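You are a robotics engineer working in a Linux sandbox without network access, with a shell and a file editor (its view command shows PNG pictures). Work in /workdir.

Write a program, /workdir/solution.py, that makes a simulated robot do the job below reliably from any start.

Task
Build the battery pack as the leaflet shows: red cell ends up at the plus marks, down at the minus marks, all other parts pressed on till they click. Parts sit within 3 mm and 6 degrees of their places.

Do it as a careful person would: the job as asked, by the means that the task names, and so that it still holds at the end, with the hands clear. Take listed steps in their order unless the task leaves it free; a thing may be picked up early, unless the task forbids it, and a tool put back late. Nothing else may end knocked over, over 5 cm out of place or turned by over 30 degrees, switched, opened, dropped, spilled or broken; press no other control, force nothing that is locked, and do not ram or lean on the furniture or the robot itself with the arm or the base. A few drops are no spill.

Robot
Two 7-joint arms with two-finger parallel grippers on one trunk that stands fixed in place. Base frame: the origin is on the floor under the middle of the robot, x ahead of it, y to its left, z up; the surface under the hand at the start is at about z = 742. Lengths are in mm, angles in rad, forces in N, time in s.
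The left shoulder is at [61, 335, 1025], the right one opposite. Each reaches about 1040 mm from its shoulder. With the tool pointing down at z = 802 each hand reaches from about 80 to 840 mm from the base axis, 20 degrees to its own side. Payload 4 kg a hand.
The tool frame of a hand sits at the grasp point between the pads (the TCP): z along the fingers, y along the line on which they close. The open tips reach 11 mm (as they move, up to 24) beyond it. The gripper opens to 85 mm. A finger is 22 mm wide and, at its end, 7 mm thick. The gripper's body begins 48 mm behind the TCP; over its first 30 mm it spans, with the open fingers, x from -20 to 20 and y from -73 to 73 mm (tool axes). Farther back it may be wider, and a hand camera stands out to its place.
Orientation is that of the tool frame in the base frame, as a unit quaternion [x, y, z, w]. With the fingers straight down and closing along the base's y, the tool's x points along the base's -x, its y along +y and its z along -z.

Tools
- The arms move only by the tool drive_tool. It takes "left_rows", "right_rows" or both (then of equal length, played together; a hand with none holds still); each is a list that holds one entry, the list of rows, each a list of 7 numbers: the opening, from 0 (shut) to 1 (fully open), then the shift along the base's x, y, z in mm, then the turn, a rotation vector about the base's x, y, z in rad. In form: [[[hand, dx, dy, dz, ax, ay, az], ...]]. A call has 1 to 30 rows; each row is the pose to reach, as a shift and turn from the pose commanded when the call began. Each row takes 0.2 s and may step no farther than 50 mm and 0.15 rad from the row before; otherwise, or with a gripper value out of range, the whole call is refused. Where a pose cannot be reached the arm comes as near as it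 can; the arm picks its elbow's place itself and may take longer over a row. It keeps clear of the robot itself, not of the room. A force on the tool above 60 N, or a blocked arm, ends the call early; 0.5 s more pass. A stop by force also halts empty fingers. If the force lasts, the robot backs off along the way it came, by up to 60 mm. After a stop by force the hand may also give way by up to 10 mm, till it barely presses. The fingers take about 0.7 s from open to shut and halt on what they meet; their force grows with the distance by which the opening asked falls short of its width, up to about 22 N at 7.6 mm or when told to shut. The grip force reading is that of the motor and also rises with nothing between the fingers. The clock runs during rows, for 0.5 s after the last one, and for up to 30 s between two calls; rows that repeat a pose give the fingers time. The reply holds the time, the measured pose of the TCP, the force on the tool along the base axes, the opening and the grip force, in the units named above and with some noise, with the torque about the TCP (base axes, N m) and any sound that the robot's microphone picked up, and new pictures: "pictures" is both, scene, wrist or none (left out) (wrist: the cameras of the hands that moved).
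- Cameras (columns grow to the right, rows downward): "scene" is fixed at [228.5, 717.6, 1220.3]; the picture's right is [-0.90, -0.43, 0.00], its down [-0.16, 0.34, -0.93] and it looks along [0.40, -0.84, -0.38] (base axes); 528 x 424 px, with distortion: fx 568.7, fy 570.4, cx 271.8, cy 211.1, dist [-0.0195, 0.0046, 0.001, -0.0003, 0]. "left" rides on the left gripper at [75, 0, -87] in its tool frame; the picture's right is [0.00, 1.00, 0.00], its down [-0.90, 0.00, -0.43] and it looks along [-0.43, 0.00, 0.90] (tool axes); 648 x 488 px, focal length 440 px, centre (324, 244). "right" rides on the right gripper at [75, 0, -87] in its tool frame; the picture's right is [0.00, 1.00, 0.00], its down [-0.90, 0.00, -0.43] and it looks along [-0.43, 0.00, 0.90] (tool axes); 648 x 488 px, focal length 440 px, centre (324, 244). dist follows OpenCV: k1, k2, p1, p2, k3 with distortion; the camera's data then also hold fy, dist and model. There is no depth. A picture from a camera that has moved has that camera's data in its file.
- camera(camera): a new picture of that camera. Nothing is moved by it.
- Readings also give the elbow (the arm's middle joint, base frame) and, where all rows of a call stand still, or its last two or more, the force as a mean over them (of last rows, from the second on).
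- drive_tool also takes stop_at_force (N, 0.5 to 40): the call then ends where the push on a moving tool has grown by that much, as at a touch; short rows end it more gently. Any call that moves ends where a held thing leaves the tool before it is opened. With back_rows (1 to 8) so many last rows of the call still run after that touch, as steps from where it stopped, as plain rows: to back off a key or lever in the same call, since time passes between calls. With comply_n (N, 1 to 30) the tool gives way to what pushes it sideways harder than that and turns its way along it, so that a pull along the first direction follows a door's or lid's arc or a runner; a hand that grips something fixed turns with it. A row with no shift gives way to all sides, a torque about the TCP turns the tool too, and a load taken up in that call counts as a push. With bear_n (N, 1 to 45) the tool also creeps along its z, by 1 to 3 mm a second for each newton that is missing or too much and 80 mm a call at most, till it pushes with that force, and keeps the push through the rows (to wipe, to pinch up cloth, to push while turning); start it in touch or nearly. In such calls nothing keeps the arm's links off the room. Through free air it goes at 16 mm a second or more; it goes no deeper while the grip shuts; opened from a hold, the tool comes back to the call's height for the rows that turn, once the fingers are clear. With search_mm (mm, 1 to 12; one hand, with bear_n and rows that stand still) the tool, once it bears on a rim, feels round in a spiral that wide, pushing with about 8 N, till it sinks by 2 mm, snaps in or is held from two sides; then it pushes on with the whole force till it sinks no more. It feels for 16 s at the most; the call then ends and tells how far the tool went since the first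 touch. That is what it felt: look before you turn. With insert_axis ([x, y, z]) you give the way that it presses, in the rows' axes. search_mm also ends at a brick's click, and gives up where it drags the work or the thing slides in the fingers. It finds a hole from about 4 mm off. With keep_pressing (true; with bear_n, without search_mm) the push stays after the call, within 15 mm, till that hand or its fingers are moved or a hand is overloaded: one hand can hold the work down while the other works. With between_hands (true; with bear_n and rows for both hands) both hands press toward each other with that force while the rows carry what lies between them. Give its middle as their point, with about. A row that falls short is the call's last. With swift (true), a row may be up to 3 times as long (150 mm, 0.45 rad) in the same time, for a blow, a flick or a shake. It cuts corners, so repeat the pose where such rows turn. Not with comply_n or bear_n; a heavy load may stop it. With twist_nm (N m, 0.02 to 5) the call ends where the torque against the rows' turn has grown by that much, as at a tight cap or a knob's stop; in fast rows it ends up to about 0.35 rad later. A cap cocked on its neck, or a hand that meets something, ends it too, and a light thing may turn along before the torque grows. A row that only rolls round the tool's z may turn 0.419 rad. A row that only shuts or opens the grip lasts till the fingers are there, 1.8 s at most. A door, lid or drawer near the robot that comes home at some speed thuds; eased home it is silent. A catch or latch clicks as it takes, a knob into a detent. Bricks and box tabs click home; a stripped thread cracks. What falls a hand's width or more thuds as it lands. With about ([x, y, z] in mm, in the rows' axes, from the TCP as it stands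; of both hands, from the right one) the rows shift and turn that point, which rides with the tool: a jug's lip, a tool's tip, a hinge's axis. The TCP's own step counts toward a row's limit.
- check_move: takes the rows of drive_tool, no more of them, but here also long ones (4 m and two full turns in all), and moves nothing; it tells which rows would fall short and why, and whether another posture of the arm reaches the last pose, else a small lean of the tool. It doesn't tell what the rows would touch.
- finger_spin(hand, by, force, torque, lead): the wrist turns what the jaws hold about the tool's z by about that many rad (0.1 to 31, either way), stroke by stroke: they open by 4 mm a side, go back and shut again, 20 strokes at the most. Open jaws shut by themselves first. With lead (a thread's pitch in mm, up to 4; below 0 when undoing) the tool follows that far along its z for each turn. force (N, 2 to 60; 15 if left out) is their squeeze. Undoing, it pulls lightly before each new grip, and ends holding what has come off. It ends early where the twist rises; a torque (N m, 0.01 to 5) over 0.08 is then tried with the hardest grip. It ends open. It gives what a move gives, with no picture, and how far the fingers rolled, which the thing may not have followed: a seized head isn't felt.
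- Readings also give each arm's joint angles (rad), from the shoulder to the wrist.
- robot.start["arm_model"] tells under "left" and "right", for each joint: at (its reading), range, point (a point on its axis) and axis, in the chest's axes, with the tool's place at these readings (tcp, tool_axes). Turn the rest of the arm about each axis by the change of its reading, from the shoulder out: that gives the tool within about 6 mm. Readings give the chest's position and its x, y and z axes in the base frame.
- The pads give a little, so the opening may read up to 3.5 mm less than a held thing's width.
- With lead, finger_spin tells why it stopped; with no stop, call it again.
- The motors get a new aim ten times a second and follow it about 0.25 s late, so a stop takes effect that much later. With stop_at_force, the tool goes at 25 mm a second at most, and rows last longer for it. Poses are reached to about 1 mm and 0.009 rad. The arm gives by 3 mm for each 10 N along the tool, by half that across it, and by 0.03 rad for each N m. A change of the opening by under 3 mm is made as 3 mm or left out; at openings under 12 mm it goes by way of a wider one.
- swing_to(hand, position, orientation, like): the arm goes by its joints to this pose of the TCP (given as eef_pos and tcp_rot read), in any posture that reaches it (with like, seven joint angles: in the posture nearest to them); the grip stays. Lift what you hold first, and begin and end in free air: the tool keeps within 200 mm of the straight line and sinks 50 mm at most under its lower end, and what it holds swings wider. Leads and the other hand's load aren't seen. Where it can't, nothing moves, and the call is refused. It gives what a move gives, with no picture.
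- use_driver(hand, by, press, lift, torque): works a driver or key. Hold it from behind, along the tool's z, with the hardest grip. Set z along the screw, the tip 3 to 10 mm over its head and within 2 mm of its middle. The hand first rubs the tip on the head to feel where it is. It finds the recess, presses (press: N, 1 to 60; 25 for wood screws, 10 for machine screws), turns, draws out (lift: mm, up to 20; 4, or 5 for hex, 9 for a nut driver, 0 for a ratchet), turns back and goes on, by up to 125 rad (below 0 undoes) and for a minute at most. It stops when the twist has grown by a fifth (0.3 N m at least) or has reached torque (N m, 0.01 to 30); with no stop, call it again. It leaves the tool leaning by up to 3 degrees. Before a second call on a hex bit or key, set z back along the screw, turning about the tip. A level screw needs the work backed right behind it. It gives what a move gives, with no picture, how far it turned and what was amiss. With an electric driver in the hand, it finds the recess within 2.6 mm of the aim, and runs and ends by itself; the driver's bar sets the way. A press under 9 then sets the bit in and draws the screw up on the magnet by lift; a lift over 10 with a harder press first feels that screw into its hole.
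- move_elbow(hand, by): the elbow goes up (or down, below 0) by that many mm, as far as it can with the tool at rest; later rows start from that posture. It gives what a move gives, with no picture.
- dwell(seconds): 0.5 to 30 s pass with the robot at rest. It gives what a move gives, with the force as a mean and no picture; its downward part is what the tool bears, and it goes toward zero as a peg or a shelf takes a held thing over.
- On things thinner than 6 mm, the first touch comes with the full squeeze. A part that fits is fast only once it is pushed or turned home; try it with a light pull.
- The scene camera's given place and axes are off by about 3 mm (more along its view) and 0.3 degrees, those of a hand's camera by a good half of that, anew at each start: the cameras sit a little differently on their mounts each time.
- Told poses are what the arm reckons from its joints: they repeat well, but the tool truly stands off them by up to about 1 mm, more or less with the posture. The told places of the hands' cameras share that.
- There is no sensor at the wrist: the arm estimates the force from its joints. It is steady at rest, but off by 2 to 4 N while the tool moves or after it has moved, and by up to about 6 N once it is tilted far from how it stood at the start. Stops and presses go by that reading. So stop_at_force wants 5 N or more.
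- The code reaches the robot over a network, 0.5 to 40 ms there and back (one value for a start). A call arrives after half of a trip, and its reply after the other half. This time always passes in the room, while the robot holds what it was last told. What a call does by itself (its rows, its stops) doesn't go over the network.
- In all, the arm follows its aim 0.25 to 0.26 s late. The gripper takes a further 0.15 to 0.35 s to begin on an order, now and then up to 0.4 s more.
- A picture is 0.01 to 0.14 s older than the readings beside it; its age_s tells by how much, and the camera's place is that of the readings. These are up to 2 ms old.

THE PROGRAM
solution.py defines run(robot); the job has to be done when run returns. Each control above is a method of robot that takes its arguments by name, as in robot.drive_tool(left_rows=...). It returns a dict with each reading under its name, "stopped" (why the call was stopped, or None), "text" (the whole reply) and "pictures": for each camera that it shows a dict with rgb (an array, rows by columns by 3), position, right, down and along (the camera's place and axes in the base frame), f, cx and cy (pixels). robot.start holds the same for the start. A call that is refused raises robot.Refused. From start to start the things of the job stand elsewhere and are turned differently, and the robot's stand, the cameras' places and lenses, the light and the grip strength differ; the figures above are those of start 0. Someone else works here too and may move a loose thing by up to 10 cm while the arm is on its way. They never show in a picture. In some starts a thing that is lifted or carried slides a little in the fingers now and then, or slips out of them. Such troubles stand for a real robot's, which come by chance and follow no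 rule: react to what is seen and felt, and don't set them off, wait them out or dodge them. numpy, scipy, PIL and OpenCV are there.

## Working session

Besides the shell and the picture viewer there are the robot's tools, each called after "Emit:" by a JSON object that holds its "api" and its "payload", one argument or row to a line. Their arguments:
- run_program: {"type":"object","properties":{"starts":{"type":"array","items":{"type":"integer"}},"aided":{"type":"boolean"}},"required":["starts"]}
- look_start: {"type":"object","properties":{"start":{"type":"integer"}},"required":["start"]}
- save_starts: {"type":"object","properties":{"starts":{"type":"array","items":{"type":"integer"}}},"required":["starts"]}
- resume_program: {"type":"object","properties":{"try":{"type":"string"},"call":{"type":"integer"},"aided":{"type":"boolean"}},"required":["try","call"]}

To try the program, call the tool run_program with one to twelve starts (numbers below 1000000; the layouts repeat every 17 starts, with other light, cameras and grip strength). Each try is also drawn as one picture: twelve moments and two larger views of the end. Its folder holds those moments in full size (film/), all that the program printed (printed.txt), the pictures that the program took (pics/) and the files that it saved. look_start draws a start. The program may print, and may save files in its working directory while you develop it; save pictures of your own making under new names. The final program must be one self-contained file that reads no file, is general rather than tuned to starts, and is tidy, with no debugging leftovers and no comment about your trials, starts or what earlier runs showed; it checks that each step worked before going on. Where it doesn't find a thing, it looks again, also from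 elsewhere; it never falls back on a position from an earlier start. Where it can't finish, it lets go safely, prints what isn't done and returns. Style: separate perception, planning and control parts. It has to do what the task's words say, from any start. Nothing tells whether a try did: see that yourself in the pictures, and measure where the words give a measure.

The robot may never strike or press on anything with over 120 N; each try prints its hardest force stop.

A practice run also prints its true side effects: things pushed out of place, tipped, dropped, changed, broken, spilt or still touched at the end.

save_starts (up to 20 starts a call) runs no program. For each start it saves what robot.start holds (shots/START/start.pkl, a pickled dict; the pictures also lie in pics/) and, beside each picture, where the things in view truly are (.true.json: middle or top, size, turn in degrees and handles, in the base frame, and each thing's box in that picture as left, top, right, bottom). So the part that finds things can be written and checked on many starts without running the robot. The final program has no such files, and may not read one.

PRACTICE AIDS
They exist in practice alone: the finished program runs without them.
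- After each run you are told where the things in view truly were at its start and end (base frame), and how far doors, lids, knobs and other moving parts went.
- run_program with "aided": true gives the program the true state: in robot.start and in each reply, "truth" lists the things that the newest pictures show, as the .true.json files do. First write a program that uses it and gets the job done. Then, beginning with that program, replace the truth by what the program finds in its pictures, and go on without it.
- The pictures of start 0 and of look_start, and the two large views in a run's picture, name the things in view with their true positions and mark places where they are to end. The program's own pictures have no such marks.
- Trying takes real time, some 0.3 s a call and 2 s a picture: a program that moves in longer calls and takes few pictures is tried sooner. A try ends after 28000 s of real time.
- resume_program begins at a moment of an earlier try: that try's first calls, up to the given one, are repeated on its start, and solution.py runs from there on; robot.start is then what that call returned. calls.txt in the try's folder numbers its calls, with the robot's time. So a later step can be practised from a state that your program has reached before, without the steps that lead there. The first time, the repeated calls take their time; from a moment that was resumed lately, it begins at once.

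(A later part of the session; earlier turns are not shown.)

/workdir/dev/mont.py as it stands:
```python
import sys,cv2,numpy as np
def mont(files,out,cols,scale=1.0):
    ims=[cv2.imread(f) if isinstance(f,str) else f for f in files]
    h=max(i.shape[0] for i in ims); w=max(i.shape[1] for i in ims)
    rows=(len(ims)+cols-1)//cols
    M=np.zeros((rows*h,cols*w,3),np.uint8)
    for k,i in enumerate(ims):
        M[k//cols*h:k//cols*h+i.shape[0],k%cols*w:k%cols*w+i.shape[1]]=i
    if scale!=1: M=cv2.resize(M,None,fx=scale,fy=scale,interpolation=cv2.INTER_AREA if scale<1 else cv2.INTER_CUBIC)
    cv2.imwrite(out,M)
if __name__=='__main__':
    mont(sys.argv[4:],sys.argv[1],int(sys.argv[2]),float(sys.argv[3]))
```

```bash
cd /workdir && cat src/a_head.py src/b_shapes.py
```

```text
"""Builds the seven-cell battery pack of the leaflet with a two-armed robot.

The file has five parts: geometry, the shapes of the things, perception (finding those
shapes in the hand cameras' pictures), planning (grasps, postures, paths) and control.
Lengths are in mm, angles in rad, and a pose is a 4 x 4 matrix.
"""
import itertools
import math
from dataclasses import dataclass, field
from functools import lru_cache

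import cv2
import numpy as np
from scipy.spatial.transform import Rotation

HANDS = ("left", "right")
UP = np.array([0.0, 0.0, 1.0])
TABLE_Z = 741.0     # between the bare top and the 2 mm mat on it


class Trouble(Exception):
    """A step did not work."""


def LOG(*words):
    print(*words)


# ======================================================================================
# Geometry
# ======================================================================================

def pose(position=(0, 0, 0), rotation=np.eye(3)):
    result = np.eye(4)
    result[:3, :3] = rotation
    result[:3, 3] = position
    return result


def turn(axis, degrees):
    """The pose that turns about the axis "x", "y" or "z"."""
    return pose(rotation=Rotation.from_euler(axis, degrees, degrees=True).as_matrix())


def shift(x=0.0, y=0.0, z=0.0):
    return pose((x, y, z))


def inverse(frame):
    return pose(-frame[:3, :3].T @ frame[:3, 3], frame[:3, :3].T)


def carry(frame, points):
    """Points given in a frame (or in a stack of frames), in the frame's parent."""
    return points @ np.swapaxes(frame[..., :3, :3], -1, -2) + frame[..., None, :3, 3]


def unit(vectors):
    return vectors / np.maximum(np.linalg.norm(vectors, axis=-1, keepdims=True), 1e-9)


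def rotation_between(start, end):
    return Rotation.from_matrix(end[:3, :3] @ start[:3, :3].T).as_rotvec()


def nudged(frame, twists, pivot, axes=np.eye(3)):
    """The frame shifted and turned about its point `pivot` by twists given in `axes`."""
    twists = np.asarray(twists, float)
    spin = Rotation.from_rotvec(twists[..., 3:] @ axes.T).as_matrix()
    result = np.zeros(twists.shape[:-1] + (4, 4))
    result[..., :3, :3] = spin @ frame[:3, :3]
    result[..., :3, 3] = (frame[:3, :3] @ pivot + frame[:3, 3] + twists[..., :3] @ axes.T
                          - result[..., :3, :3] @ pivot)
    result[..., 3, 3] = 1.0
    return result


class Solid:
    """A convex prism of one paint, with rounded edges. A print is a thin one that has no bulk."""

    def __init__(self, outline, low, high, paint, rounding=0.0, is_print=False):
        outline = np.asarray(outline, float)
        count = len(outline)
        here = np.arange(count)
        after = (here + 1) % count
        sides = outline[after] - outline
        self.paint, self.rounding, self.is_print = paint, rounding, is_print
        self.corners = np.vstack([np.c_[outline, np.full(count, z)] for z in (low, high)])
        self.normals = np.vstack([unit(np.c_[sides[:, 1], -sides[:, 0], np.zeros(count)]),
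                                  -UP, UP])
        self.edges = np.vstack([np.c_[here, after, here, np.full(count, count)],
                                np.c_[here + count, after + count, here, np.full(count, count + 1)],
                                np.c_[after, after + count, here, after]])

    def placed(self, frame):
        other = object.__new__(Solid)
        other.__dict__.update(self.__dict__, corners=carry(frame, self.corners),
                              normals=self.normals @ frame[:3, :3].T)
        return other

    def surface(self, spacing):
        """Evenly spread points on the faces, with their normals and areas."""
        count = len(self.corners) // 2
        points, normals, areas = [], [], []
        faces = [[i, (i + 1) % count, (i + 1) % count + count, i + count] for i in range(count)]
        faces += [list(range(count)), list(range(count, 2 * count))]
        for face, normal in zip(faces, self.normals):
            ring = self.corners[face]
            along = unit(ring[1] - ring[0])
            axes = np.array([along, np.cross(normal, along)])
            flat = (ring - ring[0]) @ axes.T
            size = np.ptp(flat, axis=0)
            steps = np.maximum(np.round(size / spacing), 1).astype(int)
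            grid = (np.mgrid[:steps[0], :steps[1]].reshape(2, -1).T + 0.5) * size / steps
            grid += flat.min(axis=0)
            contour = flat.astype(np.float32)
            grid = grid[[cv2.pointPolygonTest(contour, tuple(p), False) >= 0 for p in grid]]
            points.append(ring[0] + grid @ axes)
            normals.append(np.tile(normal, (len(grid), 1)))
            areas.append(np.full(len(grid), cv2.contourArea(contour) / max(len(grid), 1)))
        return np.vstack(points), np.vstack(normals), np.concatenate(areas)


def block(x0, x1, y0, y1, z0, z1, paint, **finish):
    return Solid([(x0, y0), (x1, y0), (x1, y1), (x0, y1)], z0, z1, paint, **finish)


def drum(radius, z0, z1, paint, x=0.0, y=0.0, **finish):
    angles = np.arange(20) * math.pi / 10
    outline = 1.008 * radius * np.c_[np.cos(angles), np.sin(angles)] + (x, y)
    return Solid(outline, z0, z1, paint, **finish)


class Shape:
    """A rigid thing made of solids."""

    def __init__(self, solids, spacing=4.0):
        self.solids, self.spacing = solids, spacing
        self.paints = np.array([s.paint for s in solids])
        self.roundings = np.array([s.rounding for s in solids])
        self.bulky = np.array([not s.is_print for s in solids])
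        self.normals = np.vstack([s.normals for s in solids])
        self.offsets = np.concatenate([(s.corners @ s.normals.T).max(axis=0) for s in solids])
        self.first_face = np.cumsum([0] + [len(s.normals) for s in solids[:-1]])
        first_corner = np.cumsum([0] + [len(s.corners) for s in solids[:-1]])
        self.corners = np.vstack([s.corners for s in solids])
        self.edges = np.vstack([
            np.c_[s.edges + (c, c, f, f), np.full(len(s.edges), index)]
            for index, (s, c, f) in enumerate(zip(solids, first_corner, self.first_face))])
        self.middles = np.array([s.corners.mean(axis=0) for s in solids])
        self.centre = (self.corners.min(axis=0) + self.corners.max(axis=0)) / 2
        self.radius = np.linalg.norm(self.corners - self.centre, axis=1).max()
        self._skin = None

    def gaps(self, points):
        """How far points lie outside each solid (below zero: inside)."""
        return np.maximum.reduceat(points @ self.normals.T - self.offsets, self.first_face, axis=-1)

    def cast(self, eye, rays):
        """For unit rays from one point: the distance to the first solid met, and its index."""
        depth, index = np.full(len(rays), np.inf), np.full(len(rays), -1)
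        near = np.linalg.norm(np.cross(rays, self.centre - eye), axis=1) < self.radius
        if near.any():
            slope = (rays[near] @ self.normals.T).astype(np.float32)
            slope[slope == 0] = 1e-9
            reach = (self.offsets - self.normals @ eye).astype(np.float32) / slope
            enter = np.maximum.reduceat(np.where(slope < 0, reach, -np.inf), self.first_face, axis=1)
            leave = np.minimum.reduceat(np.where(slope > 0, reach, np.inf), self.first_face, axis=1)
            enter[(enter > leave) | (enter < 0)] = np.inf
            depth[near] = enter.min(axis=1)
            index[near] = np.where(np.isfinite(depth[near]), enter.argmin(axis=1), -1)
        return depth, index

    @property
    def skin(self):
        """Points on the outer surface: places, normals, areas and paints."""
        if self._skin is None:
            pieces = [(*s.surface(self.spacing / 2 if s.is_print else self.spacing), s.paint)
                      for s in self.solids]
            points, normals, areas = (np.concatenate([p[k] for p in pieces]) for k in range(3))
            paints = np.concatenate([np.full(len(p[0]), p[3]) for p in pieces])
            bare = (self.gaps(points + 0.03 * normals).min(axis=1) > 0) & (areas > 1.0)
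            self._skin = points[bare], normals[bare], areas[bare], paints[bare]
        return self._skin


# ======================================================================================
# The shapes of the things
# ======================================================================================

DARK, LIGHT, GREY, RED, ORANGE, TEAL, BLUE, BOARD, GOLD, MAT, CLUTTER, ANY = range(12)

SOCKET_X = 26.0 * np.arange(-3, 4)      # along the base, from its red post to its black one
FILM = 0.1                              # thickness given to a print


def patch(x0, x1, y0, y1, z, paint):
    return block(x0, x1, y0, y1, z, z + FILM, paint, is_print=True)


def spot(radius, z, paint, x=0.0, y=0.0):
    return drum(radius, z, z + FILM, paint, x, y, is_print=True)


def base_solids():
    solids = [block(-177, 179.5, -33.6, 33.6, 0, 4, DARK), block(-93.5, 93.5, -15.5, 15.5, 4, 20, DARK),
              block(-117, -95, -12, 12, 4, 66, RED), drum(3.7, 66, 83, RED, -106),
              block(95, 117, -12, 12, 4, 66, DARK), drum(5.2, 66, 83, DARK, 106),
              block(-165, -135, -5, 5, 4, 17, GREY),
              block(151, 165, -20, 4, 4, 17, LIGHT),
              block(151, 165, 6, 20, 4, 17, LIGHT)]
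    for index, x in enumerate(SOCKET_X):
        solids.append(spot(12.3, 20, ANY, x))
        for y in (-25, 25):
            if index % 2:
                solids.append(patch(x - 6.5, x + 6.5, y - 1.75, y + 1.75, 4, LIGHT))
            else:
                solids += [patch(x - 6.5, x + 6.5, y - 1.75, y + 1.75, 4, RED),
                           patch(x - 1.75, x + 1.75, y + 1.75, y + 6.5, 4, RED),
                           patch(x - 1.75, x + 1.75, y - 6.5, y - 1.75, 4, RED)]
    return solids


def holder_solids():
    arc = np.linspace(-math.pi / 2, math.pi / 2, 11)
    end = np.vstack([[(93.5, -15.5)], np.c_[105.5 + 15.5 * np.cos(arc), 15.5 * np.sin(arc)], [(93.5, 15.5)]])
    solids = [Solid(-end, 0, 18, RED), Solid(end, 0, 18, GREY), block(-93.5, 93.5, -15.5, 15.5, 0, 18, GREY)]
    for z in (-FILM, 18):
        solids += [spot(11.2, z, ANY, x) for x in SOCKET_X]
        solids += [spot(4.7, z, ANY, -106), spot(6.0, z, ANY, 106)]
    return solids


RACK_HOLES = [(x, -24.0) for x in (-60, -20, 20, 60)] + [(x, 24.0) for x in (-40, 0, 40)]

BASE = Shape(base_solids(), spacing=9.0)
HOLDER = Shape(holder_solids(), spacing=6.0)
CELL = Shape([drum(10.5, -35, 25.3, TEAL, rounding=1.2), drum(10.5, 25.3, 34, RED, rounding=0.3),
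              drum(4.3, 34, 35, LIGHT), spot(8.7, -35 - FILM, LIGHT)], spacing=5.0)
LINK = Shape([block(-25, 25, -11.3, 11.3, 10, 22, BLUE, rounding=1.2), block(-18.2, 18.2, -4, 4, 22, 23, LIGHT),
              drum(10.7, 0, 10, ANY, -13), drum(10.7, 0, 10, ANY, 13)], spacing=3.5)
CAP = Shape([drum(12, 10, 22, RED, rounding=0.6), drum(10.7, 0, 10, ANY), drum(4.8, 22, 27.5, ANY),
             drum(4.8, 27.5, 29, GOLD, rounding=0.5)], spacing=3.0)
MODULE = Shape([block(-15, 15, -25, 25, 8, 20, BOARD, rounding=1.2), block(-4, 4, -17.2, 1, 0, 8, LIGHT),
                block(-4, 4, 9, 17.2, 0, 8, LIGHT), patch(-7, 7, -21.3, -17, 20, LIGHT),
                patch(-5, 5, 8.5, 16.8, 20, DARK), patch(-9.5, -3.5, -4.5, -0.5, 20, DARK),
                patch(1.8, 7.8, -4.5, -0.5, 20, DARK)], spacing=3.0)
FUSE = Shape([block(-14.4, 14.4, -4, 4, 10.5, 29, ORANGE, rounding=0.6),
              block(-15.5, 15.5, -5, 5, 29, 32, ORANGE, rounding=0.8), block(-3.7, 3.7, -1.5, 1.5, 0, 10.5, ORANGE),
              block(-12, -3.7, -1.5, 1.5, 0, 10.5, LIGHT), block(3.7, 12, -1.5, 1.5, 0, 10.5, LIGHT)], spacing=3.0)
RACK = Shape([block(-80, 80, -44, 44, 0, 4, LIGHT)]
             + [drum(14, 4, 20, LIGHT, x, y) for x, y in RACK_HOLES]
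             + [spot(11.5, 20, ANY, x, y) for x, y in RACK_HOLES], spacing=9.0)
STAND = Shape([block(-24, 24, -51.5, 51.5, 0, 3, LIGHT), block(-7, 7, -3, 35, 3, 13, LIGHT),
               block(-15, 15, -42, -32, 3, 16, LIGHT)], spacing=6.0)
SIDEWAYS = pose(rotation=np.array([[0.0, 0, 1], [1, 0, 0], [0, 1, 0]]))     # outlines in y and z
LEAFLET = Shape([Solid([(-96.5, 0), (-93, 0), (46, 262), (43, 264)], -210, 210, CLUTTER).placed(SIDEWAYS),
                 Solid([(-90, 0), (96, 0), (45, 255)], -203, 203, ANY).placed(SIDEWAYS),
                 patch(-210, 210, -150, -97, 0, MAT), patch(-260, -210, -150, 0, 0, MAT),
                 patch(210, 260, -150, 0, 0, MAT)], spacing=22.0)


def tip_reach(width):
    """How far the fingertips stand beyond the TCP at an opening."""
    return 10.8 + 0.92 * (math.sqrt(57.15 ** 2 - (width / 2 - 4.6) ** 2) - 42.8)


def bar(start, end, radius):
    """The outline of a straight bar between two points."""
    along = radius * unit(np.subtract(end, start))
    across = np.array([-along[1], along[0]])
    return [start - along - across, end + along - across, end + along + across, start - along + across]


def pad_solids(width):
    tip, bevel = tip_reach(width), 3.0
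    outline = [(-11, tip - 38), (11, tip - 38), (11, tip - bevel), (11 - bevel, tip),
               (bevel - 11, tip), (-11, tip - bevel)]
    pad = Solid(outline, -width / 2 - 6.6, -width / 2, ANY).placed(turn("x", 90))
    return [pad, pad.placed(turn("z", 180))]


@lru_cache(maxsize=64)
def gripper_shape(width):
    """The hand in its tool frame, with its linkage, body and cameras."""
    tip, half = tip_reach(width), width / 2
    knuckle, crank = np.array([half + 26, tip - 52]), np.array([62.5, -67 - 0.33 * width])
    finger = [block(-7.5, 7.5, half + 6.6, half + 13.5, tip - 42, tip - 6.5, ANY),
              block(-13.5, 13.5, half + 1, half + 14, tip - 52, tip - 39, ANY),
              Solid(bar(knuckle, crank, 6.5), -13.5, 13.5, ANY).placed(SIDEWAYS),
              Solid(bar(np.array([half + 10, tip - 46]), knuckle, 6), -13.5, 13.5, ANY).placed(SIDEWAYS),
              Solid(bar(np.array([half + 3, tip - 58]), np.array([13.0, -86]), 6.5), -19, 19, ANY).placed(SIDEWAYS)]
    body = [Solid([(-42, -95), (42, -95), (42, -78), (16, -48), (-16, -48), (-42, -78)], -19, 19, ANY).placed(SIDEWAYS),
            drum(40, -250, -88, ANY), block(-56, -32, -18, 18, -130, -86, ANY),
            block(38, 95, -18, 18, -120, -86, ANY), block(30, 88, -46, 46, -175, -120, ANY)]
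    return Shape(pad_solids(width) + finger + [s.placed(turn("z", 180)) for s in finger] + body)
```

```bash
cd /workdir && cat src/c_vision.py
```

```text
# ======================================================================================
# Perception: pictures, and fitting a shape to them
# ======================================================================================

MAT_TINT = np.array([0.645, 1.0, 0.825])
PAINT_WEIGHT = {DARK: 0.25, LIGHT: 0.6, GREY: 0.5, RED: 1.5, CLUTTER: 0.4, ANY: 0.0}
SIGHT_LINES = unit(np.array([(x, y, z) for x in range(-2, 3) for y in range(-2, 3)
                             for z in range(-2, 3) if max(abs(x), abs(y), abs(z)) == 2], float))


def ramp(values, zero, one):
    return np.clip((values - zero) / (one - zero), 0, 1)


def band(values, low_zero, low_one, high_one, high_zero):
    return ramp(values, low_zero, low_one) * ramp(values, high_zero, high_one)


def white_balance(rgb, gains):
    """Gains that give the green mat its own tint; the old ones where too little of it shows."""
    pixels = rgb[::4, ::4].reshape(1, -1, 3)
    hue, saturation, value = cv2.cvtColor(pixels * gains, cv2.COLOR_RGB2HSV)[0].T
    mat = (abs(hue - 149) < 19) & (abs(saturation - 0.35) < 0.1) & (abs(value - 0.58) < 0.33)
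    if mat.mean() < 0.08:
        return gains
    tint = np.median(pixels[0, mat] / pixels[0, mat, 1:2], axis=0)
    return (MAT_TINT / tint).astype(np.float32)


def paint_maps(rgb):
    """How well each pixel fits each paint, from 0 to 1."""
    hue, saturation, value = cv2.split(cv2.cvtColor(rgb, cv2.COLOR_RGB2HSV))
    hue = (hue + 30) % 360 - 30
    saturation = saturation * value / np.maximum(value, 0.2)
    neutral = ramp(saturation, 0.27, 0.17)
    maps = np.zeros(hue.shape + (ANY + 1,), np.float32)
    maps[..., DARK] = neutral * ramp(value, 0.62, 0.42)
    maps[..., LIGHT] = neutral * ramp(value, 0.32, 0.55)
    maps[..., GREY] = neutral * ramp(value, 0.18, 0.32)
    maps[..., RED] = band(hue, -25, -12, 12, 21) * ramp(saturation, 0.25, 0.42)
    maps[..., ORANGE] = band(hue, 16, 24, 42, 50) * ramp(saturation, 0.48, 0.58)
    maps[..., GOLD] = band(hue, 18, 28, 58, 70) * ramp(saturation, 0.2, 0.4)
    maps[..., TEAL] = band(hue, 158, 166, 193, 201) * ramp(saturation, 0.32, 0.44)
    glare = ramp(value, 0.45, 0.75)
    maps[..., BLUE] = band(hue, 200, 210, 235, 245) * ramp(saturation + 0.17 * glare, 0.38, 0.47)
    maps[..., BOARD] = (band(hue, 70, 90, 140, 146) * ramp(saturation + 0.08 * glare, 0.12, 0.22)
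                        + band(hue, 140, 146, 150, 157) * ramp(saturation, 0.46, 0.54))
    maps[..., MAT] = band(hue, 138, 145, 157, 163) * band(saturation, 0.22, 0.28, 0.44, 0.5)
    wood = band(hue, 20, 27, 50, 62) * band(saturation, 0.22, 0.29, 0.5, 0.58)
    maps[..., CLUTTER] = 1 - np.maximum(maps[..., MAT], wood)
    return maps


class View:
    """One picture of a hand camera, with what is known about that hand."""

    def __init__(self, shot, mount, gains):
        picture, self.tool = shot.picture, shot.tool
        rgb = picture["rgb"].astype(np.float32) / 255
        self.gains = white_balance(rgb, gains)
        self.rgb = cv2.GaussianBlur(rgb * self.gains, (0, 0), 0.6)
        self.maps = paint_maps(self.rgb)
        self.size = np.array(rgb.shape[1::-1])
        self.focal, self.centre = picture["f"], np.array([picture["cx"], picture["cy"]]) - 0.5
        axes = Rotation.from_matrix(np.array([picture[k] for k in ("right", "down", "along")]).T).as_matrix()
        camera = self.tool @ mount @ inverse(self.tool) @ pose(picture["position"], axes)
        self.eye, self.axes = camera[:3, 3], camera[:3, :3]
        self.lens = np.vstack([np.c_[self.focal * np.eye(2), self.centre], UP]) @ inverse(camera)[:3]
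        self.hand = gripper_shape(round(shot.width, 1))
        self.hidden = self.cover(self.hand, self.tool, grow=3)
        self.hidden[[0, -1]] = self.hidden[:, [0, -1]] = True
        self.claim([])

    def claim(self, things, afresh=True):
        """Notes for each pixel the depth and the paint of the known thing that it shows."""
        if afresh:
            self.depth = np.where(self.hidden, 0, np.inf).astype(np.float32)
            self.paint = np.full(self.hidden.shape, -1, np.int8)
        for shape, frame in things:
            rows, columns = 2 * np.array(np.nonzero(self.cover(shape, frame)[::2, ::2]))
            pixels = np.c_[columns, rows] + 0.5
            distance, paint = first_met(self, pixels, [(shape, frame)])
            depth = distance * (self.rays(pixels) @ self.axes[:, 2])
            nearer = depth < self.depth[rows, columns]
            for down, right in ((0, 0), (0, 1), (1, 0), (1, 1)):
                where = rows[nearer] + down, columns[nearer] + right
                self.depth[where], self.paint[where] = depth[nearer], paint[nearer]
        self.depth[self.hidden] = 0

    def project(self, points):
        local = (points - self.eye) @ self.axes
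        depth = np.maximum(local[..., 2], 1e-3)
        return self.centre + self.focal * local[..., :2] / depth[..., None], depth

    def rays(self, pixels):
        return unit(np.c_[(pixels - self.centre) / self.focal, np.ones(len(pixels))]) @ self.axes.T

    def on_level(self, pixels, height):
        """Where the pixels' rays meet a level plane."""
        rays = self.rays(pixels)
        return self.eye + rays * ((height - self.eye[2]) / np.minimum(rays[:, 2], -1e-3))[:, None]

    def inside(self, pixels, border=1):
        return ((pixels > border) & (pixels < self.size - 1 - border)).all(axis=-1)

    def frames(self, shape, frames):
        """Whether a thing may show in the picture, for a pose or a stack of poses."""
        pixels, depth = self.project(carry(frames, shape.centre[None])[..., 0, :])
        return self.inside(pixels, -1.3 * self.focal * shape.radius / depth[..., None]) & (depth > 20)

    def cover(self, shape, frame, grow=0):
        """The mask of the pixels that a thing fills."""
        mask = np.zeros(self.maps.shape[:2], np.uint8)
        for solid in shape.solids:
            pixels, depth = self.project(carry(frame, solid.corners))
            if not solid.is_print and (depth > 20).sum() > len(depth) / 2:
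                hull = cv2.convexHull(np.clip(pixels[depth > 5], -9000, 9000).round().astype(np.int32))
                cv2.fillConvexPoly(mask, hull, 1)
        return cv2.dilate(mask, np.ones((2 * grow + 1,) * 2, np.uint8)) > 0

    def sample(self, image, pixels):
        pixels = pixels.astype(np.float32)
        return cv2.remap(image, pixels[..., 0], pixels[..., 1], cv2.INTER_LINEAR,
                         borderMode=cv2.BORDER_REPLICATE)

    def fit_of(self, pixels, paints):
        columns, rows = np.moveaxis(np.clip(pixels + 0.5, 0, self.size - 1).astype(np.int32), -1, 0)
        return self.maps[rows, columns, paints]

    def evidence(self, frames, points, paints):
        """For points in each of a stack of frames: how well the picture fits their paints, and
        whether that is news, which it is if they are in sight and no known thing explains the paint."""
        matrices = (self.lens @ frames).astype(np.float32)
        across, down, depth = np.swapaxes(matrices[..., :3] @ points.T.astype(np.float32) + matrices[..., 3:], 0, 1)
        depth = np.maximum(depth, 1)
        columns = np.clip(across / depth + 0.5, 0, self.size[0] - 1).astype(np.int32)
        index = np.clip(down / depth + 0.5, 0, self.size[1] - 1).astype(np.int32) * int(self.size[0]) + columns
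        return (self.maps.take(index * (ANY + 1) + paints),
                (self.depth.take(index) > depth - 3) & (self.paint.take(index) != paints))


def exposure(shape):
    """For each sight line: which skin points the shape itself does not hide."""
    if not hasattr(shape, "exposed"):
        points = shape.skin[0]
        shape.exposed = np.zeros((len(SIGHT_LINES), len(points)), bool)
        for index, line in enumerate(SIGHT_LINES):
            eye = shape.centre + 10 * shape.radius * line
            distance = np.linalg.norm(points - eye, axis=1)
            shape.exposed[index] = shape.cast(eye, unit(points - eye))[0] > distance - 1.0
    return shape.exposed


def paint_score(shape, poses, views, count=None, strictness=1.0):
    """For each pose: the skin area seen in its own paint less `strictness` times that seen
    in another, and the area seen at all. Faces seen at a slant count for less."""
    points, normals, areas, paints = shape.skin
    weights = areas * np.array([PAINT_WEIGHT.get(p, 1.0) for p in paints])
    chosen = np.flatnonzero(weights)
    if count and count < len(chosen):
        marks = (np.arange(count) + 0.5) / count * weights.sum()
        chosen = np.searchsorted(np.cumsum(weights), marks)
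        weights = np.full(len(weights), weights.sum() / count)
    points, normals, weights, paints = points[chosen], normals[chosen], weights[chosen], paints[chosen]
    exposed = exposure(shape)[:, chosen]
    score, seen = np.zeros(len(poses)), np.zeros(len(poses))
    for view in views:
        near = np.flatnonzero(view.frames(shape, poses))
        for some in np.array_split(near, len(near) * len(points) // 100000 + 1) if len(near) else ():
            eyes = np.einsum("nij,ni->nj", poses[some, :3, :3], view.eye - poses[some, :3, 3])
            lines = unit(eyes - shape.centre)
            fit, news = view.evidence(poses[some], points, paints)
            area = np.maximum(lines @ normals.T - 0.15, 0) * weights * news
            area *= exposed[(lines @ SIGHT_LINES.T).argmax(axis=1)]
            score[some] += (area * (fit - strictness * (1 - fit))).sum(axis=1)
            seen[some] += area.sum(axis=1)
    return score, seen


def improve(shape, frame, views, spread, strictness=1.0, rounds=7, tries=90):
    """Raises the paint score by a random search that narrows as it goes."""
    random = np.random.default_rng(0)
    middle, spread = np.zeros(6), np.array(spread, float)
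    for _ in range(rounds):
        twists = middle + spread * random.standard_normal((tries, 6))
        twists[0] = middle
        score, _ = paint_score(shape, nudged(frame, twists, shape.centre), views, 300, strictness)
        best = twists[np.argsort(-score)[:tries // 7]]
        spread = 0.35 * spread + 0.65 * np.sqrt(((best - middle) ** 2).mean(axis=0))
        middle = best.mean(axis=0)
    return nudged(frame, middle, shape.centre)


def first_met(view, pixels, things):
    """Distance to and paint of the first solid along the pixels' rays (-1 where there is none)."""
    rays = view.rays(pixels)
    depth, paint = np.full(len(rays), np.inf), np.full(len(rays), -1)
    for shape, frame in things:
        distance, index = shape.cast((view.eye - frame[:3, 3]) @ frame[:3, :3], rays @ frame[:3, :3])
        nearer = distance < depth
        depth[nearer], paint[nearer] = distance[nearer], shape.paints[index[nearer]]
    return depth, paint


def outline(shape, frame, view, others, spacing):
    """Points on the shape's visible paint borders: their places on the shape,
    their outward normals in the picture, and the paints inside and outside."""
    eye = (view.eye - frame[:3, 3]) @ frame[:3, :3]
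    front = shape.normals @ eye > shape.offsets
    edges = shape.edges[front[shape.edges[:, 2]] != front[shape.edges[:, 3]]]
    pixels, depth = view.project(carry(frame, shape.corners))
    edges = edges[(depth[edges[:, 0]] > 25) & (depth[edges[:, 1]] > 25)]
    spans = pixels[edges[:, 1]] - pixels[edges[:, 0]]
    lengths = np.linalg.norm(spans, axis=1)
    marks = np.arange(spacing / 2, lengths.sum(), spacing)
    which = np.searchsorted(np.cumsum(lengths), marks)
    share = ((np.cumsum(lengths)[which] - marks) / lengths[which])[:, None]
    points = share * shape.corners[edges[which, 0]] + (1 - share) * shape.corners[edges[which, 1]]
    normals = unit(spans[which] @ [[0, 1], [-1, 0]])
    pixels, _ = view.project(carry(frame, points))
    middles, _ = view.project(carry(frame, shape.middles[edges[which, 4]]))
    normals *= np.sign(((pixels - middles) * normals).sum(axis=1))[:, None]
    shown = view.inside(pixels, 4)
    points, normals, pixels, edges = (a[shown] for a in (points, normals, pixels, edges[which]))
    own = shape.paints[edges[:, 4]]
    things = [(shape, frame), *others]
    distance = np.linalg.norm(points - eye, axis=1)
    depth, _ = first_met(view, pixels, things)
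    _, inner = first_met(view, pixels - 1.5 * normals, things)
    beyond, outer = first_met(view, pixels + 1.5 * normals, things)
    keep = (depth > distance - 1.0) & (inner == own) & (outer != own) & (beyond > distance - 4.0)
    first, second = shape.normals[edges[:, 2]], shape.normals[edges[:, 3]]
    mitre = (first + second) / (1 + (first * second).sum(axis=1))[:, None]
    grazing = unit(np.cross(np.cross(first, second), points - eye))
    grazing *= np.sign((grazing * mitre).sum(axis=1))[:, None]
    points = points + shape.roundings[edges[:, 4], None] * (grazing - mitre)
    return points[keep], normals[keep], own[keep], np.where(outer[keep] < 0, ANY, outer[keep])


def find_borders(view, pixels, normals, inner, outer, reach):
    """How far along each normal the paint border really lies, and how sure that is."""
    steps = np.arange(-reach - 3, reach + 4)
    lines = pixels[:, None] + steps[:, None] * normals[:, None]
    colours = view.sample(view.rgb, lines)
    change = view.fit_of(lines, inner[:, None]) - view.fit_of(lines, outer[:, None])
    fall = (change[:, :-6] + change[:, 1:-5] - change[:, 5:-1] - change[:, 6:]) / 2
    fall = np.clip(fall, 0, 1) + np.where((inner == ANY) & np.isin(outer, (ANY, DARK, GREY)), 0.4, 0.05)[:, None]
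    slope = np.linalg.norm(colours[:, 4:-2] - colours[:, 2:-4], axis=-1)
    best = (fall * np.sqrt(slope) * np.exp(-0.5 * (steps[3:-3] / reach) ** 2)).argmax(axis=1)
    rows = np.arange(len(best))
    local = colours[rows[:, None], best[:, None] + np.arange(7)]
    contrast = local[:, 5] - local[:, 1]
    rise = np.maximum((np.diff(local, axis=1) * contrast[:, None]).sum(axis=-1), 0) ** 2 + 1e-12
    fine = (rise * np.arange(-2.5, 3)).sum(axis=1) / rise.sum(axis=1)
    sure = np.minimum(2 * fall[rows, best], 1) * ramp(np.linalg.norm(contrast, axis=1), 0.02, 0.1)
    return steps[3:-3][best] + fine, sure


@dataclass
class Fit:
    frame: np.ndarray
    found: float        # the share of the visible paint borders that lie where they should
    length: float       # of those borders, in pixels

    @property
    def merit(self):
        return self.found * self.length / (self.length + 25)


def fit_edges(shape, frame, views, doubt, others=(), axes=np.eye(3), reaches=(8, 5, 3, 2), hand=True):
    """Fits the shape's paint borders to the pictures. `doubt` tells how far the given pose may be
    off in `axes`; the other things, and the hand unless told otherwise, may hide the borders.
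    Of several pictures each may be shifted by a few pixels, as the cameras' axes are not exact."""
    views = [view for view in views if view.frames(shape, frame)]
    start, doubt, slack = frame, np.asarray(doubt, float), 1.5 * (len(views) > 1)
    state = np.zeros(6 + 2 * len(views))
    for reach in reaches:
        matches, length = [], 0
        for index, view in enumerate(views):
            spacing = np.clip(shape.radius * view.focal / np.linalg.norm(
                carry(frame, shape.centre[None])[0] - view.eye) / 30, 2.0, 5.0)
            points, normals, inner, outer = outline(
                shape, frame, view, [*others, (view.hand, view.tool)] if hand else others, spacing)
            if len(points) >= 4:
                slide = np.zeros((len(state) - 6, len(points)))
                slide[2 * index:2 * index + 2] = slack * normals.T
                pixels = view.project(carry(frame, points))[0] + normals * (state[6:] @ slide)[:, None]
                offset, sure = find_borders(view, pixels, normals, inner, outer, reach)
                matches.append((view, points, normals, pixels + offset[:, None] * normals, sure, slide))
                length += spacing * len(points)
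        if not matches:
            return Fit(start, 0.0, 0)
        sure, slide = (np.hstack([match[k] for match in matches]) for k in (4, 5))
        for scale in (reach / 2, reach / 3, reach / 4):
            probes = nudged(start, (state[:6] + 1e-3 * np.eye(7, 6, -1)) * doubt, shape.centre, axes)
            misses = np.hstack([((view.project(carry(probes, points))[0] - seen) * normals).sum(axis=-1)
                                for view, points, normals, seen, _, _ in matches]) + state[6:] @ slide
            slopes = np.vstack([(misses[1:] - misses[0]) / 1e-3, slide])
            weighted = slopes * 0.5 * sure / (1 + (misses[0] / scale) ** 2) ** 2
            step = np.linalg.solve(weighted @ slopes.T + np.eye(len(state)), -weighted @ misses[0] - state)
            state = state + step
        frame = nudged(start, state[:6] * doubt, shape.centre, axes)
    return Fit(frame, float(np.mean(sure * (abs(misses[0] + step @ slopes) < 1.3))), length)


@dataclass
class Shot:
    """A picture, with the pose and the opening of the hand that took it."""
    picture: dict
    tool: np.ndarray
    width: float


class HandCamera:
    """Turns one hand's shots into views."""

    def __init__(self):
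        self.gains, self.mount = np.ones(3, np.float32), np.eye(4)

    def calibrate(self, shots):
        """Finds how the camera really sits on the hand from the dark pads, in shots with the hand open."""
        last = shots[-1]
        blend = np.mean([shot.picture["rgb"] for shot in shots], axis=0)
        view = View(Shot({**last.picture, "rgb": blend}, last.tool, last.width), np.eye(4), self.gains)
        pads = Shape(pad_solids(last.width))
        points, normals, _, _ = outline(pads, last.tool, view, [(view.hand, last.tool)], 4.0)
        offsets = np.mgrid[-6:6.1:0.6, -6:6.1:0.6, -10:10.1:1].reshape(3, -1).T @ view.axes.T
        pixels, _ = view.project(carry(last.tool, points) + offsets[:, None])
        brightness = cv2.GaussianBlur(view.rgb.mean(axis=2), (0, 0), 1.5)
        contrast = view.sample(brightness, pixels + 2 * normals) - view.sample(brightness, pixels - 2 * normals)
        seen = fit_edges(pads, shift(*offsets[contrast.sum(axis=1).argmax()]) @ last.tool, [view],
                         [3, 3, 3, 1e-4, 1e-4, 0.005], axes=view.axes, reaches=(5, 3, 2), hand=False)
        self.mount = inverse(seen.frame) @ last.tool

    def view(self, shot):
        view = View(shot, self.mount, self.gains)
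        self.gains = view.gains
        return view
```

```bash
cd /workdir && cat src/d_scene.py src/e_arm.py src/g_rig.py dev/lib.py
```

```text
# ======================================================================================
# Perception: the things on the table
# ======================================================================================

@dataclass(eq=False)
class Kind:
    """A sort of thing: its shape, how many there are, and how it is told from the rest."""
    name: str
    shape: Shape
    count: int
    keys: list          # the paints that give it away, each with its middle and its size
    rests: list         # the turns in which it can lie on a level top

    def resting(self, rest):
        return shift(z=-carry(rest, self.shape.corners)[:, 2].min()) @ rest


UPRIGHT, OVERTURNED, ON_SIDE, ON_END = np.eye(4), turn("x", 180), turn("x", 90), turn("y", 90)
KINDS = {kind.name: kind for kind in [
    Kind("base", BASE, 1, [(RED, (-106, 0, 60), 22)], [UPRIGHT]),
    Kind("holder", HOLDER, 1, [(RED, (-107, 0, 12), 22)], [UPRIGHT, ON_SIDE]),
    Kind("rack", RACK, 1, [(LIGHT, (0, 0, 4), 100)], [UPRIGHT]),
    Kind("stand", STAND, 1, [(LIGHT, (0, 0, 3), 60)], [UPRIGHT]),
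    Kind("cell", CELL, 7, [(TEAL, (0, 0, 0), 20), (RED, (0, 0, 32), 18), (LIGHT, (0, 0, -35), 14)],
         [UPRIGHT, OVERTURNED, ON_SIDE]),
    Kind("link", LINK, 3, [(BLUE, (0, 0, 16), 28)], [UPRIGHT, OVERTURNED, ON_SIDE, ON_END]),
    Kind("module", MODULE, 1, [(BOARD, (0, 0, 14), 30)],
         [UPRIGHT, OVERTURNED, ON_SIDE, turn("x", -90), ON_END, turn("y", -90)]),
    Kind("fuse", FUSE, 1, [(ORANGE, (0, 0, 21), 20)], [turn("x", 88), OVERTURNED, ON_END, UPRIGHT]),
    Kind("cap", CAP, 1, [(RED, (0, 0, 16), 20)], [UPRIGHT, ON_SIDE, OVERTURNED])]}

GRID_STEP = 4.0
GRID = np.stack(np.mgrid[120:1080:GRID_STEP, -720:560:GRID_STEP, 0:1], axis=-1)[:, :, 0]


def paint_plan(views, paint, height):
    """A plan of the level `height`: the share of the views that show a paint there."""
    fits, news = np.array([view.evidence(shift(z=height)[None], GRID.reshape(-1, 3), paint) for view in views]
                          ).swapaxes(0, 1)
    return ((fits * news).sum(axis=0) / (news.sum(axis=0) + 0.3)).reshape(GRID.shape[:2])


def peaks(plan, size, count):
    """The places of the plan's highest hills of about that size."""
    plan = cv2.GaussianBlur(plan, (0, 0), size / 3 / GRID_STEP)
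    tops = (plan == cv2.dilate(plan, np.ones((5, 5), np.uint8))) & (plan > 0.12)
    return GRID[tops][np.argsort(-plan[tops])[:count]]


class Room:
    """The table and what stands fixed round it, placed by the edges of the green mat."""

    def __init__(self, views):
        green = (paint_plan(views, MAT, TABLE_Z) > 0.4).astype(np.uint8)
        _, labels, stats, _ = cv2.connectedComponentsWithStats(
            cv2.morphologyEx(green, cv2.MORPH_OPEN, np.ones((5, 5), np.uint8)))
        if len(stats) < 2:
            raise Trouble("the work mat is not in sight")
        mat = GRID[labels == 1 + stats[1:, cv2.CC_STAT_AREA].argmax()]
        (front, right, _), left = mat.min(axis=0) - GRID_STEP / 2, mat[:, 1].max() + GRID_STEP / 2
        self.mat_low, self.mat_high = np.array([front, right]), np.array([front + 520, left])
        self.low, self.high = self.mat_low - (260, 65), self.mat_high + (20, 40)
        (near, wall), (back, far) = self.low, self.high
        self.walls = Shape([block(-900, back, wall - 300, wall, 0, 2000, ANY),
                            block(back, back + 300, wall - 300, 1500, 0, 2000, ANY),
                            block(front + 255, back, far + 85, 1500, 0, TABLE_Z + 270, ANY)])
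        self.other_kit = Shape([block(front + 20, back, far + 8, 1500, 0, TABLE_Z + 35, BLUE),
                                block(front - 5, back, left + 13, 1500, 0, TABLE_Z + 1, BLUE)])
        self.fixtures = [(self.walls, np.eye(4)), (self.other_kit, np.eye(4)), (LEAFLET, self.find_leaflet(views))]
        spots = GRID + (TABLE_Z + 1.5) * UP
        self.open = self.holds(GRID) & (LEAFLET.gaps(carry(inverse(self.fixtures[2][1]), spots))[..., 1] > 8)

    def find_leaflet(self, views):
        """The leaflet stands on the mat and faces the robot."""
        (front, right), (back, left) = self.mat_low, self.mat_high
        poses = np.array([shift(x, y, TABLE_Z + 1) @ turn("z", yaw) for x in np.arange(front + 150, back, 30)
                          for y in np.arange(right + 150, left - 120, 40) for yaw in range(-120, -50, 12)])
        poses = poses[np.argsort(-paint_score(LEAFLET, poses, views, 150, strictness=12)[0])[:3]]
        poses = [improve(LEAFLET, frame, views, [20, 25, 0, 0, 0, 0.1], strictness=12) for frame in poses]
        return max((fit_edges(LEAFLET, frame, views, [9, 9, 0.1, 1e-4, 1e-4, 0.03], reaches=(20, 10, 4))
                    for frame in poses), key=lambda fit: fit.found).frame

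    def floor(self, point):
        """The height of the top at a point."""
        on_mat = (self.mat_low < point[:2]).all() and (point[:2] < self.mat_high).all()
        return TABLE_Z + (1.0 if on_mat else -1.0)

    def holds(self, points, margin=0.0):
        """Which points lie over this kit's part of the table."""
        return ((self.low + margin < points[..., :2]) & (points[..., :2] < self.high - margin)).all(axis=-1)


@dataclass(eq=False)
class Thing:
    kind: Kind
    frame: np.ndarray = None    # None while it is in a hand or its place is not known
    seat: object = None         # set while it sits on the base

    @property
    def body(self):
        return self.kind.shape, self.frame

    @property
    def middle(self):
        return carry(self.frame, self.kind.shape.centre[None])[0]


class Scene:
    """Where everything is."""

    def __init__(self, views):
        self.room = Room(views)
        self.things = [Thing(kind) for kind in KINDS.values() for _ in range(kind.count)]

    def all(self, name):
        return [thing for thing in self.things if thing.kind.name == name]

    def bodies(self, *but, near=None):
        """The shapes and poses of the fixtures and of the things whose places are known."""
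        return self.room.fixtures + [thing.body for thing in self.things if thing.frame is not None
                                     and thing not in but and (near is None or np.linalg.norm(thing.middle - near) < thing.kind.shape.radius + 130)]

    def settled(self, kind, frame):
        """The pose set flat on the top or the rack under it, or None if it leans or lies higher."""
        up = frame[2, :3]
        ups = np.array([rest[2, :3] for rest in kind.rests])
        if kind.shape in (CELL, CAP):
            ups[ups[:, 2] ** 2 < 0.5] = unit(up * (1, 1, 0))
        ups = np.vstack([ups, ups * (-1, -1, 1)])
        flat = frame[:3, :3] @ ups[(ups @ up).argmax()]
        axis = np.cross(flat, UP)
        frame = nudged(frame, np.r_[0, 0, 0, axis], kind.shape.centre)
        middle, bottom = carry(frame, kind.shape.centre[None])[0], carry(frame, kind.shape.corners)[:, 2].min()
        floor, rack = self.room.floor(middle), self.all("rack")[0]
        if kind.shape is CELL and rack.frame is not None and abs(up[2]) > 0.9:
            floor += 4.0 * (RACK.gaps(carry(inverse(rack.frame), middle[None]) * (1, 1, 0) + UP).min() < 0)
        level = np.linalg.norm(axis) * kind.shape.radius < 4.0 + 0.02 * kind.shape.radius
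        return shift(z=floor - bottom) @ frame if level and abs(bottom - floor) < 6 else None

    def refine(self, kind, frame, views, others):
        """The edge fit near a pose. What lies flat is kept flat."""
        flat, spin = self.settled(kind, frame), 4.0 / kind.shape.radius
        if flat is None:
            fit = fit_edges(kind.shape, frame, views, [3, 3, 2, spin, spin, spin], others)
            flat = self.settled(kind, fit.frame)
            if flat is None:
                return fit
        return fit_edges(kind.shape, flat, views, [3, 3, 0.3, 0.004, 0.004, spin], others)

    def guesses(self, kind, views):
        """Rough poses round the patches of a kind's paints that no known thing explains."""
        turns = np.array([turn("z", angle) for angle in range(0, 360, 15 if kind.shape.radius < 100 else 5)])
        guesses = []
        for rest, (paint, point, size) in itertools.product(map(kind.resting, kind.rests), kind.keys):
            x, y, height = carry(rest, np.array([point], float))[0]
            if height > 2:
                plan = paint_plan(views, paint, TABLE_Z + height) * self.room.open
                for place in peaks(plan, size, 4 + kind.count):
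                    poses = pose(place + TABLE_Z * UP) @ turns @ shift(-x, -y) @ rest
                    guesses.append(poses[paint_score(kind.shape, poses, views, 150, 0.5)[0].argmax()])
        return np.array(guesses).reshape(-1, 4, 4)

    def judge(self, kind, frame, views, others):
        """The fit near a pose, or near that pose half turned, and how believable it is."""
        shape, verdicts = kind.shape, []
        for half_turns in range(2 if shape in (MODULE, RACK, STAND) else 1):
            frame = nudged(frame, [0, 0, 0, 0, 0, half_turns * math.pi], shape.centre, frame[:3, :3])
            fit = self.refine(kind, frame, views, others)
            frame, (score, seen) = fit.frame, paint_score(shape, fit.frame[None], views)
            leaning = self.settled(kind, frame) is None
            verdicts.append((frame, fit.merit + 0.3 * score[0] / (seen[0] + 50) - 0.15 * leaning))
            LOG(kind.name, carry(fit.frame, shape.centre[None])[0].round(1), 'tilt %.0f' % np.degrees(np.arccos(np.clip(fit.frame[2, 2], -1, 1))), 'found %.2f len %d ratio %.2f seen %d worth %.2f' % (fit.found, fit.length, score.max() / (seen[0] + 1), seen[0], verdicts[-1][1]))
        return max(verdicts, key=lambda verdict: verdict[1])

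    def examine(self, kind, guesses, views, least):
        """The most believable pose from some guesses at one place: flat ones first, then leaning ones."""
        spread = max(4.0, kind.keys[0][2] / 6)
        others, best = self.bodies(near=guesses[0][:3, 3]), None
        for lean, guess in itertools.product((0.0, 0.2) if kind.shape.radius < 50 else (0.0,), guesses):
            frame = improve(kind.shape, guess, views, [spread, spread, 15 * lean, lean, lean, 0.12], rounds=5)
            frame, worth = self.judge(kind, frame, views, others)
            if worth > least:
                best, least = frame, worth
            if least > (0.75 if lean else 0.9) and best is not None:
                break
        return best

    def discover(self, kind, views, least):
        """Yields the poses of things of a kind that no known thing explains, the clearest first."""
        guesses, misses = self.guesses(kind, views), 0
        while len(guesses) and misses < 3:
            scores = paint_score(kind.shape, guesses, views, 300, strictness=0.4)[0]
            guesses = guesses[np.argsort(-scores)[:(scores > 15).sum()]]
            if len(guesses):
                middles = carry(guesses, kind.shape.centre[None])[:, 0, :2]
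                close = np.flatnonzero(np.linalg.norm(middles - middles[0], axis=1) < 27)[:5]
                frame = self.examine(kind, guesses[close], views, least)
                guesses, misses = np.delete(guesses, close[0] if frame is not None else close, 0), misses + (frame is None)
                if frame is not None:
                    yield frame

    def search(self, views, lost):
        """Looks for lost things in the views."""
        for view in views:
            view.claim(self.bodies())
        for least, kind in itertools.product((0.72, 0.55), KINDS.values()):
            wanted = [thing for thing in lost if thing.kind is kind and thing.frame is None]
            for thing, frame in zip(wanted, self.discover(kind, views, least)):
                thing.frame = frame
                for view in views:
                    view.claim([thing.body], afresh=False)
        for thing in lost:
            if thing.frame is not None:
                thing.frame = self.refine(thing.kind, thing.frame, views, self.bodies(thing, near=thing.middle)).frame


# ======================================================================================
# Planning: postures
# ======================================================================================

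def tool_down(position, yaw, pitch=0.0):
    """A tool pose with the fingers down, turned by `yaw` and tipped away from its camera by `pitch`."""
    return shift(*position) @ turn("z", yaw) @ turn("y", 180 - pitch)


class Arm:
    """The kinematics of one arm, in the postures that have the elbow straight up."""

    FREE = [0, 1, 3, 4, 5, 6]
    MARGINS = np.array([0.3, 0.3, 0.3, 0.28, 0.2, 0.1, 0.2])
    LINK_BALLS = [(1, 3, 0.5, 60), (1, 3, 1.0, 75), (3, 5, 0.33, 55), (3, 5, 0.67, 55), (3, 5, 1.0, 62),
                  (5, 6, 0.45, 52)]

    def __init__(self, start, hand):
        model = start["arm_model"][hand]
        chest = pose(start["chest position"], np.array(start["chest axes"]).T)
        self.known = np.array(model["at"])
        self.limits = np.array(model["range"]) + np.outer(self.MARGINS, (1, -1))
        self.points = carry(chest, np.array(model["point"]))
        self.axes = unit(np.array(model["axis"]) @ chest[:3, :3].T)
        self.tool = chest @ pose(model["tcp"], np.array(model["tool_axes"]).T)
        self.shoulder = self.points[1]
        self.upper, self.fore, self.last = np.linalg.norm(np.diff(
            [*self.points[[1, 3, 5]], self.tool[:3, 3]], axis=0), axis=1)

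    def forward(self, joints):
        """Tool poses, and the points and axes of the joints, for a stack of postures."""
        frame = np.tile(np.eye(4), (len(joints), 1, 1))
        points, axes = [], []
        for angles, point, axis in zip((joints - self.known).T, self.points, self.axes):
            points.append(frame[:, :3, :3] @ point + frame[:, :3, 3])
            axes.append(frame[:, :3, :3] @ axis)
            step = np.tile(np.eye(4), (len(joints), 1, 1))
            step[:, :3, :3] = Rotation.from_rotvec(np.outer(angles, axis)).as_matrix()
            step[:, :3, 3] = point - step[:, :3, :3] @ point
            frame = frame @ step
        return frame @ self.tool, np.stack(points, axis=1), np.stack(axes, axis=1)

    def stretch(self, tools):
        """The distance from shoulder to wrist, as a share of the most that it can be."""
        wrist = tools[..., :3, 3] - self.last * tools[..., :3, 2] - self.shoulder
        return np.linalg.norm(wrist, axis=-1) / (self.upper + self.fore)

    def solve(self, tools):
        """Postures for a stack of tool poses, and which of them lie well within the limits."""
        x, y, z = (tools[:, :3, 3] - self.last * tools[:, :3, 2] - self.shoulder).T
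        span = np.clip(self.stretch(tools), 0.3, 0.99) * (self.upper + self.fore)
        joints = np.zeros((len(tools), 7))
        joints[:, 0] = np.arctan2(y, x) * np.sign(self.axes[0, 2])
        joints[:, 1] = np.arctan2(np.hypot(x, y), z) - np.arccos(
            (self.upper ** 2 + span ** 2 - self.fore ** 2) / (2 * self.upper * span))
        joints[:, 3] = np.arccos((span ** 2 - self.upper ** 2 - self.fore ** 2) / (2 * self.upper * self.fore))
        joints[:, 5] = 1.1
        for _ in range(16):
            reached, points, axes = self.forward(joints)
            error = np.c_[(tools - reached)[:, :3, 3] / 300, Rotation.from_matrix(
                tools[:, :3, :3] @ np.swapaxes(reached[:, :3, :3], 1, 2)).as_rotvec()]
            slopes = np.concatenate([np.cross(axes, reached[:, None, :3, 3] - points) / 300, axes], axis=2)
            slopes = slopes[:, self.FREE]
            step = np.linalg.solve(slopes @ np.swapaxes(slopes, 1, 2) + 1e-3 * np.eye(6),
                                   slopes @ error[..., None])[..., 0]
            joints[:, self.FREE] += step / np.maximum(abs(step).max(axis=1, keepdims=True) / 0.7, 1)
        joints = (joints + math.pi) % (2 * math.pi) - math.pi
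        within = ((joints > self.limits[:, 0]) & (joints < self.limits[:, 1])).all(axis=1)
        return joints, within & (abs(error).max(axis=1) < 3e-3)

    def balls(self, joints):
        """Middles and radii of balls that enclose the arm's links."""
        points = self.forward(joints)[1]
        middles = [(1 - share) * points[:, a] + share * points[:, b] for a, b, share, _ in self.LINK_BALLS]
        return np.stack(middles, axis=1), np.array([ball[3] for ball in self.LINK_BALLS], float)


# ======================================================================================
# Control: the robot's basic moves
# ======================================================================================

class Rig:
    """The robot, moved by absolute poses."""

    def __init__(self, robot):
        self.robot, self.reading = robot, dict(robot.start)
        self.aim = {hand: self.tool(hand) for hand in HANDS}
        self.opening = {hand: 1.0 for hand in HANDS}
        self.cameras = {hand: HandCamera() for hand in HANDS}
        self.clicks = 0

    def tool(self, hand):
        return pose(self.reading[hand + "_eef_pos"],
                    Rotation.from_quat(self.reading[hand + "_tcp_rot"]).as_matrix())

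    def joints(self, hand):
        return np.array(self.reading[hand + "_joint angles"])

    def width(self, hand):
        return self.reading[hand + "_width"]

    def force(self, hand):
        return np.array(self.reading[hand + "_contact_force"])

    def note(self, reply):
        self.reading.update(reply)
        self.clicks += "click" in reply["text"].lower()
        return reply["stopped"]

    def drive(self, hand, goal=None, width=None, step=45.0, rest=0, **options):
        """Goes straight to a pose and stays there for `rest` rows. Returns why it stopped, or None."""
        start = self.aim[hand]
        goal = start if goal is None else goal
        if width is not None:
            self.opening[hand] = 0.0 if width <= 0 else min((width + 1.2) / 88, 1.0)
        way = np.r_[goal[:3, 3] - start[:3, 3], rotation_between(start, goal)]
        count = math.ceil(max(np.linalg.norm(way[:3]) / step, np.linalg.norm(way[3:]) / 0.12, 1))
        count = min(count, 30 - rest)
        shares = [*np.arange(1, count + 1) / count] + [1.0] * rest
        rows = [[self.opening[hand], *map(float, share * way)] for share in shares]
        stopped = self.note(self.robot.drive_tool(**{hand + "_rows": [rows]}, **options))
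        self.aim[hand] = goal
        if stopped and "on the row's line" in stopped:
            along = unit(way[:3])
            self.aim[hand] = shift(*along * (along @ (self.tool(hand) - goal)[:3, 3])) @ goal
        elif stopped:
            self.aim[hand] = self.tool(hand)
        return stopped

    def swing(self, hand, goal, joints):
        """Goes by the joints to a pose. Returns why it did not get there, or None."""
        try:
            stopped = self.note(self.robot.swing_to(
                hand=hand, position=goal[:3, 3].tolist(), like=joints.tolist(),
                orientation=Rotation.from_matrix(goal[:3, :3]).as_quat().tolist()))
        except self.robot.Refused as refusal:
            return str(refusal)
        self.aim[hand] = self.tool(hand) if stopped else goal
        return stopped

    def look(self, hand):
        self.drive(hand, **{"pictures": "wrist"})
        picture = self.reading["pictures"].get(hand) or self.robot.camera(camera=hand)["pictures"][hand]
        return self.cameras[hand].view(picture, self.tool(hand), self.width(hand))
import sys,os,pickle,json,time,types
sys.path.insert(0,'/workdir/dev')
import numpy as np, cv2
from mont import mont
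np.set_printoptions(suppress=True,linewidth=170,precision=2)
def source(letters='abcdefgh'):
    return ''.join(open('/workdir/src/'+f).read() for f in sorted(os.listdir('/workdir/src')) if f[0] in letters and f.endswith('.py'))
def load(letters='abcdefgh'):
    path='/workdir/dev/built_%d.py'%os.getpid(); src=source(letters)
    m=types.ModuleType('built'); sys.modules['built']=m
    import linecache; linecache.cache['built.py']=(len(src),None,src.splitlines(True),'built.py')
    exec(compile(src,'built.py','exec'),m.__dict__)
    return {k:v for k,v in m.__dict__.items() if not k.startswith('__')}
G=load(); globals().update(G)
def survey(s):
    D=pickle.load(open(f'/workdir/data/sv{s}.pkl','rb')); cams={h:HandCamera() for h in HANDS}
    for h in HANDS: cams[h].calibrate([Shot(d['pic'],d['tool'],d['width']) for d in D if d['hand']==h])
    views=[cams[d['hand']].view(Shot(d['pic'],d['tool'],d['width'])) for d in D]
    th={}
    for d in D:
        for t in d['truth'] or []: th[(t['name'],tuple(t['centre']))]=t
    return views,list(th.values()),cams
def draw(v,items,s=1,box=None,col=(255,0,255)):
    x0,y0,x1,y1=box or (0,0,648,488)
    im=cv2.resize((v.rgb[y0:y1,x0:x1,::-1]*255).clip(0,255).astype(np.uint8),None,fx=s,fy=s,interpolation=cv2.INTER_CUBIC)
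    for sh,T in items:
        e=(v.eye-T[:3,3])@T[:3,:3]; front=sh.normals@e>sh.offsets
        E=sh.edges[(front[sh.edges[:,2]]|front[sh.edges[:,3]])&~(front[sh.edges[:,2]]&front[sh.edges[:,3]]&((sh.normals[sh.edges[:,2]]*sh.normals[sh.edges[:,3]]).sum(1)>0.8))]
        P=np.vstack([np.linspace(sh.corners[a],sh.corners[b],int(np.clip(np.linalg.norm(sh.corners[a]-sh.corners[b])*s/2.5,2,400))) for a,b in E[:,:2]])
        d=np.linalg.norm(P-e,axis=1); dep,_=sh.cast(e,(P-e)/d[:,None]); P=P[dep>d-0.5]
        px,z=v.project(carry(T,P)); px=((px[z>10]+0.5-[x0,y0])*s-0.5).round().astype(int)
        px=px[(px>=0).all(1)&(px<im.shape[1::-1]).all(1)]; im[px[:,1],px[:,0]]=col
    return im
def around(v,P,w,h):
    u,r=v.project(np.array(P,float))[0]; x0=int(np.clip(u-w/2,0,648-w)); y0=int(np.clip(r-h/2,0,488-h)); return x0,y0,x0+w,y0+h
```

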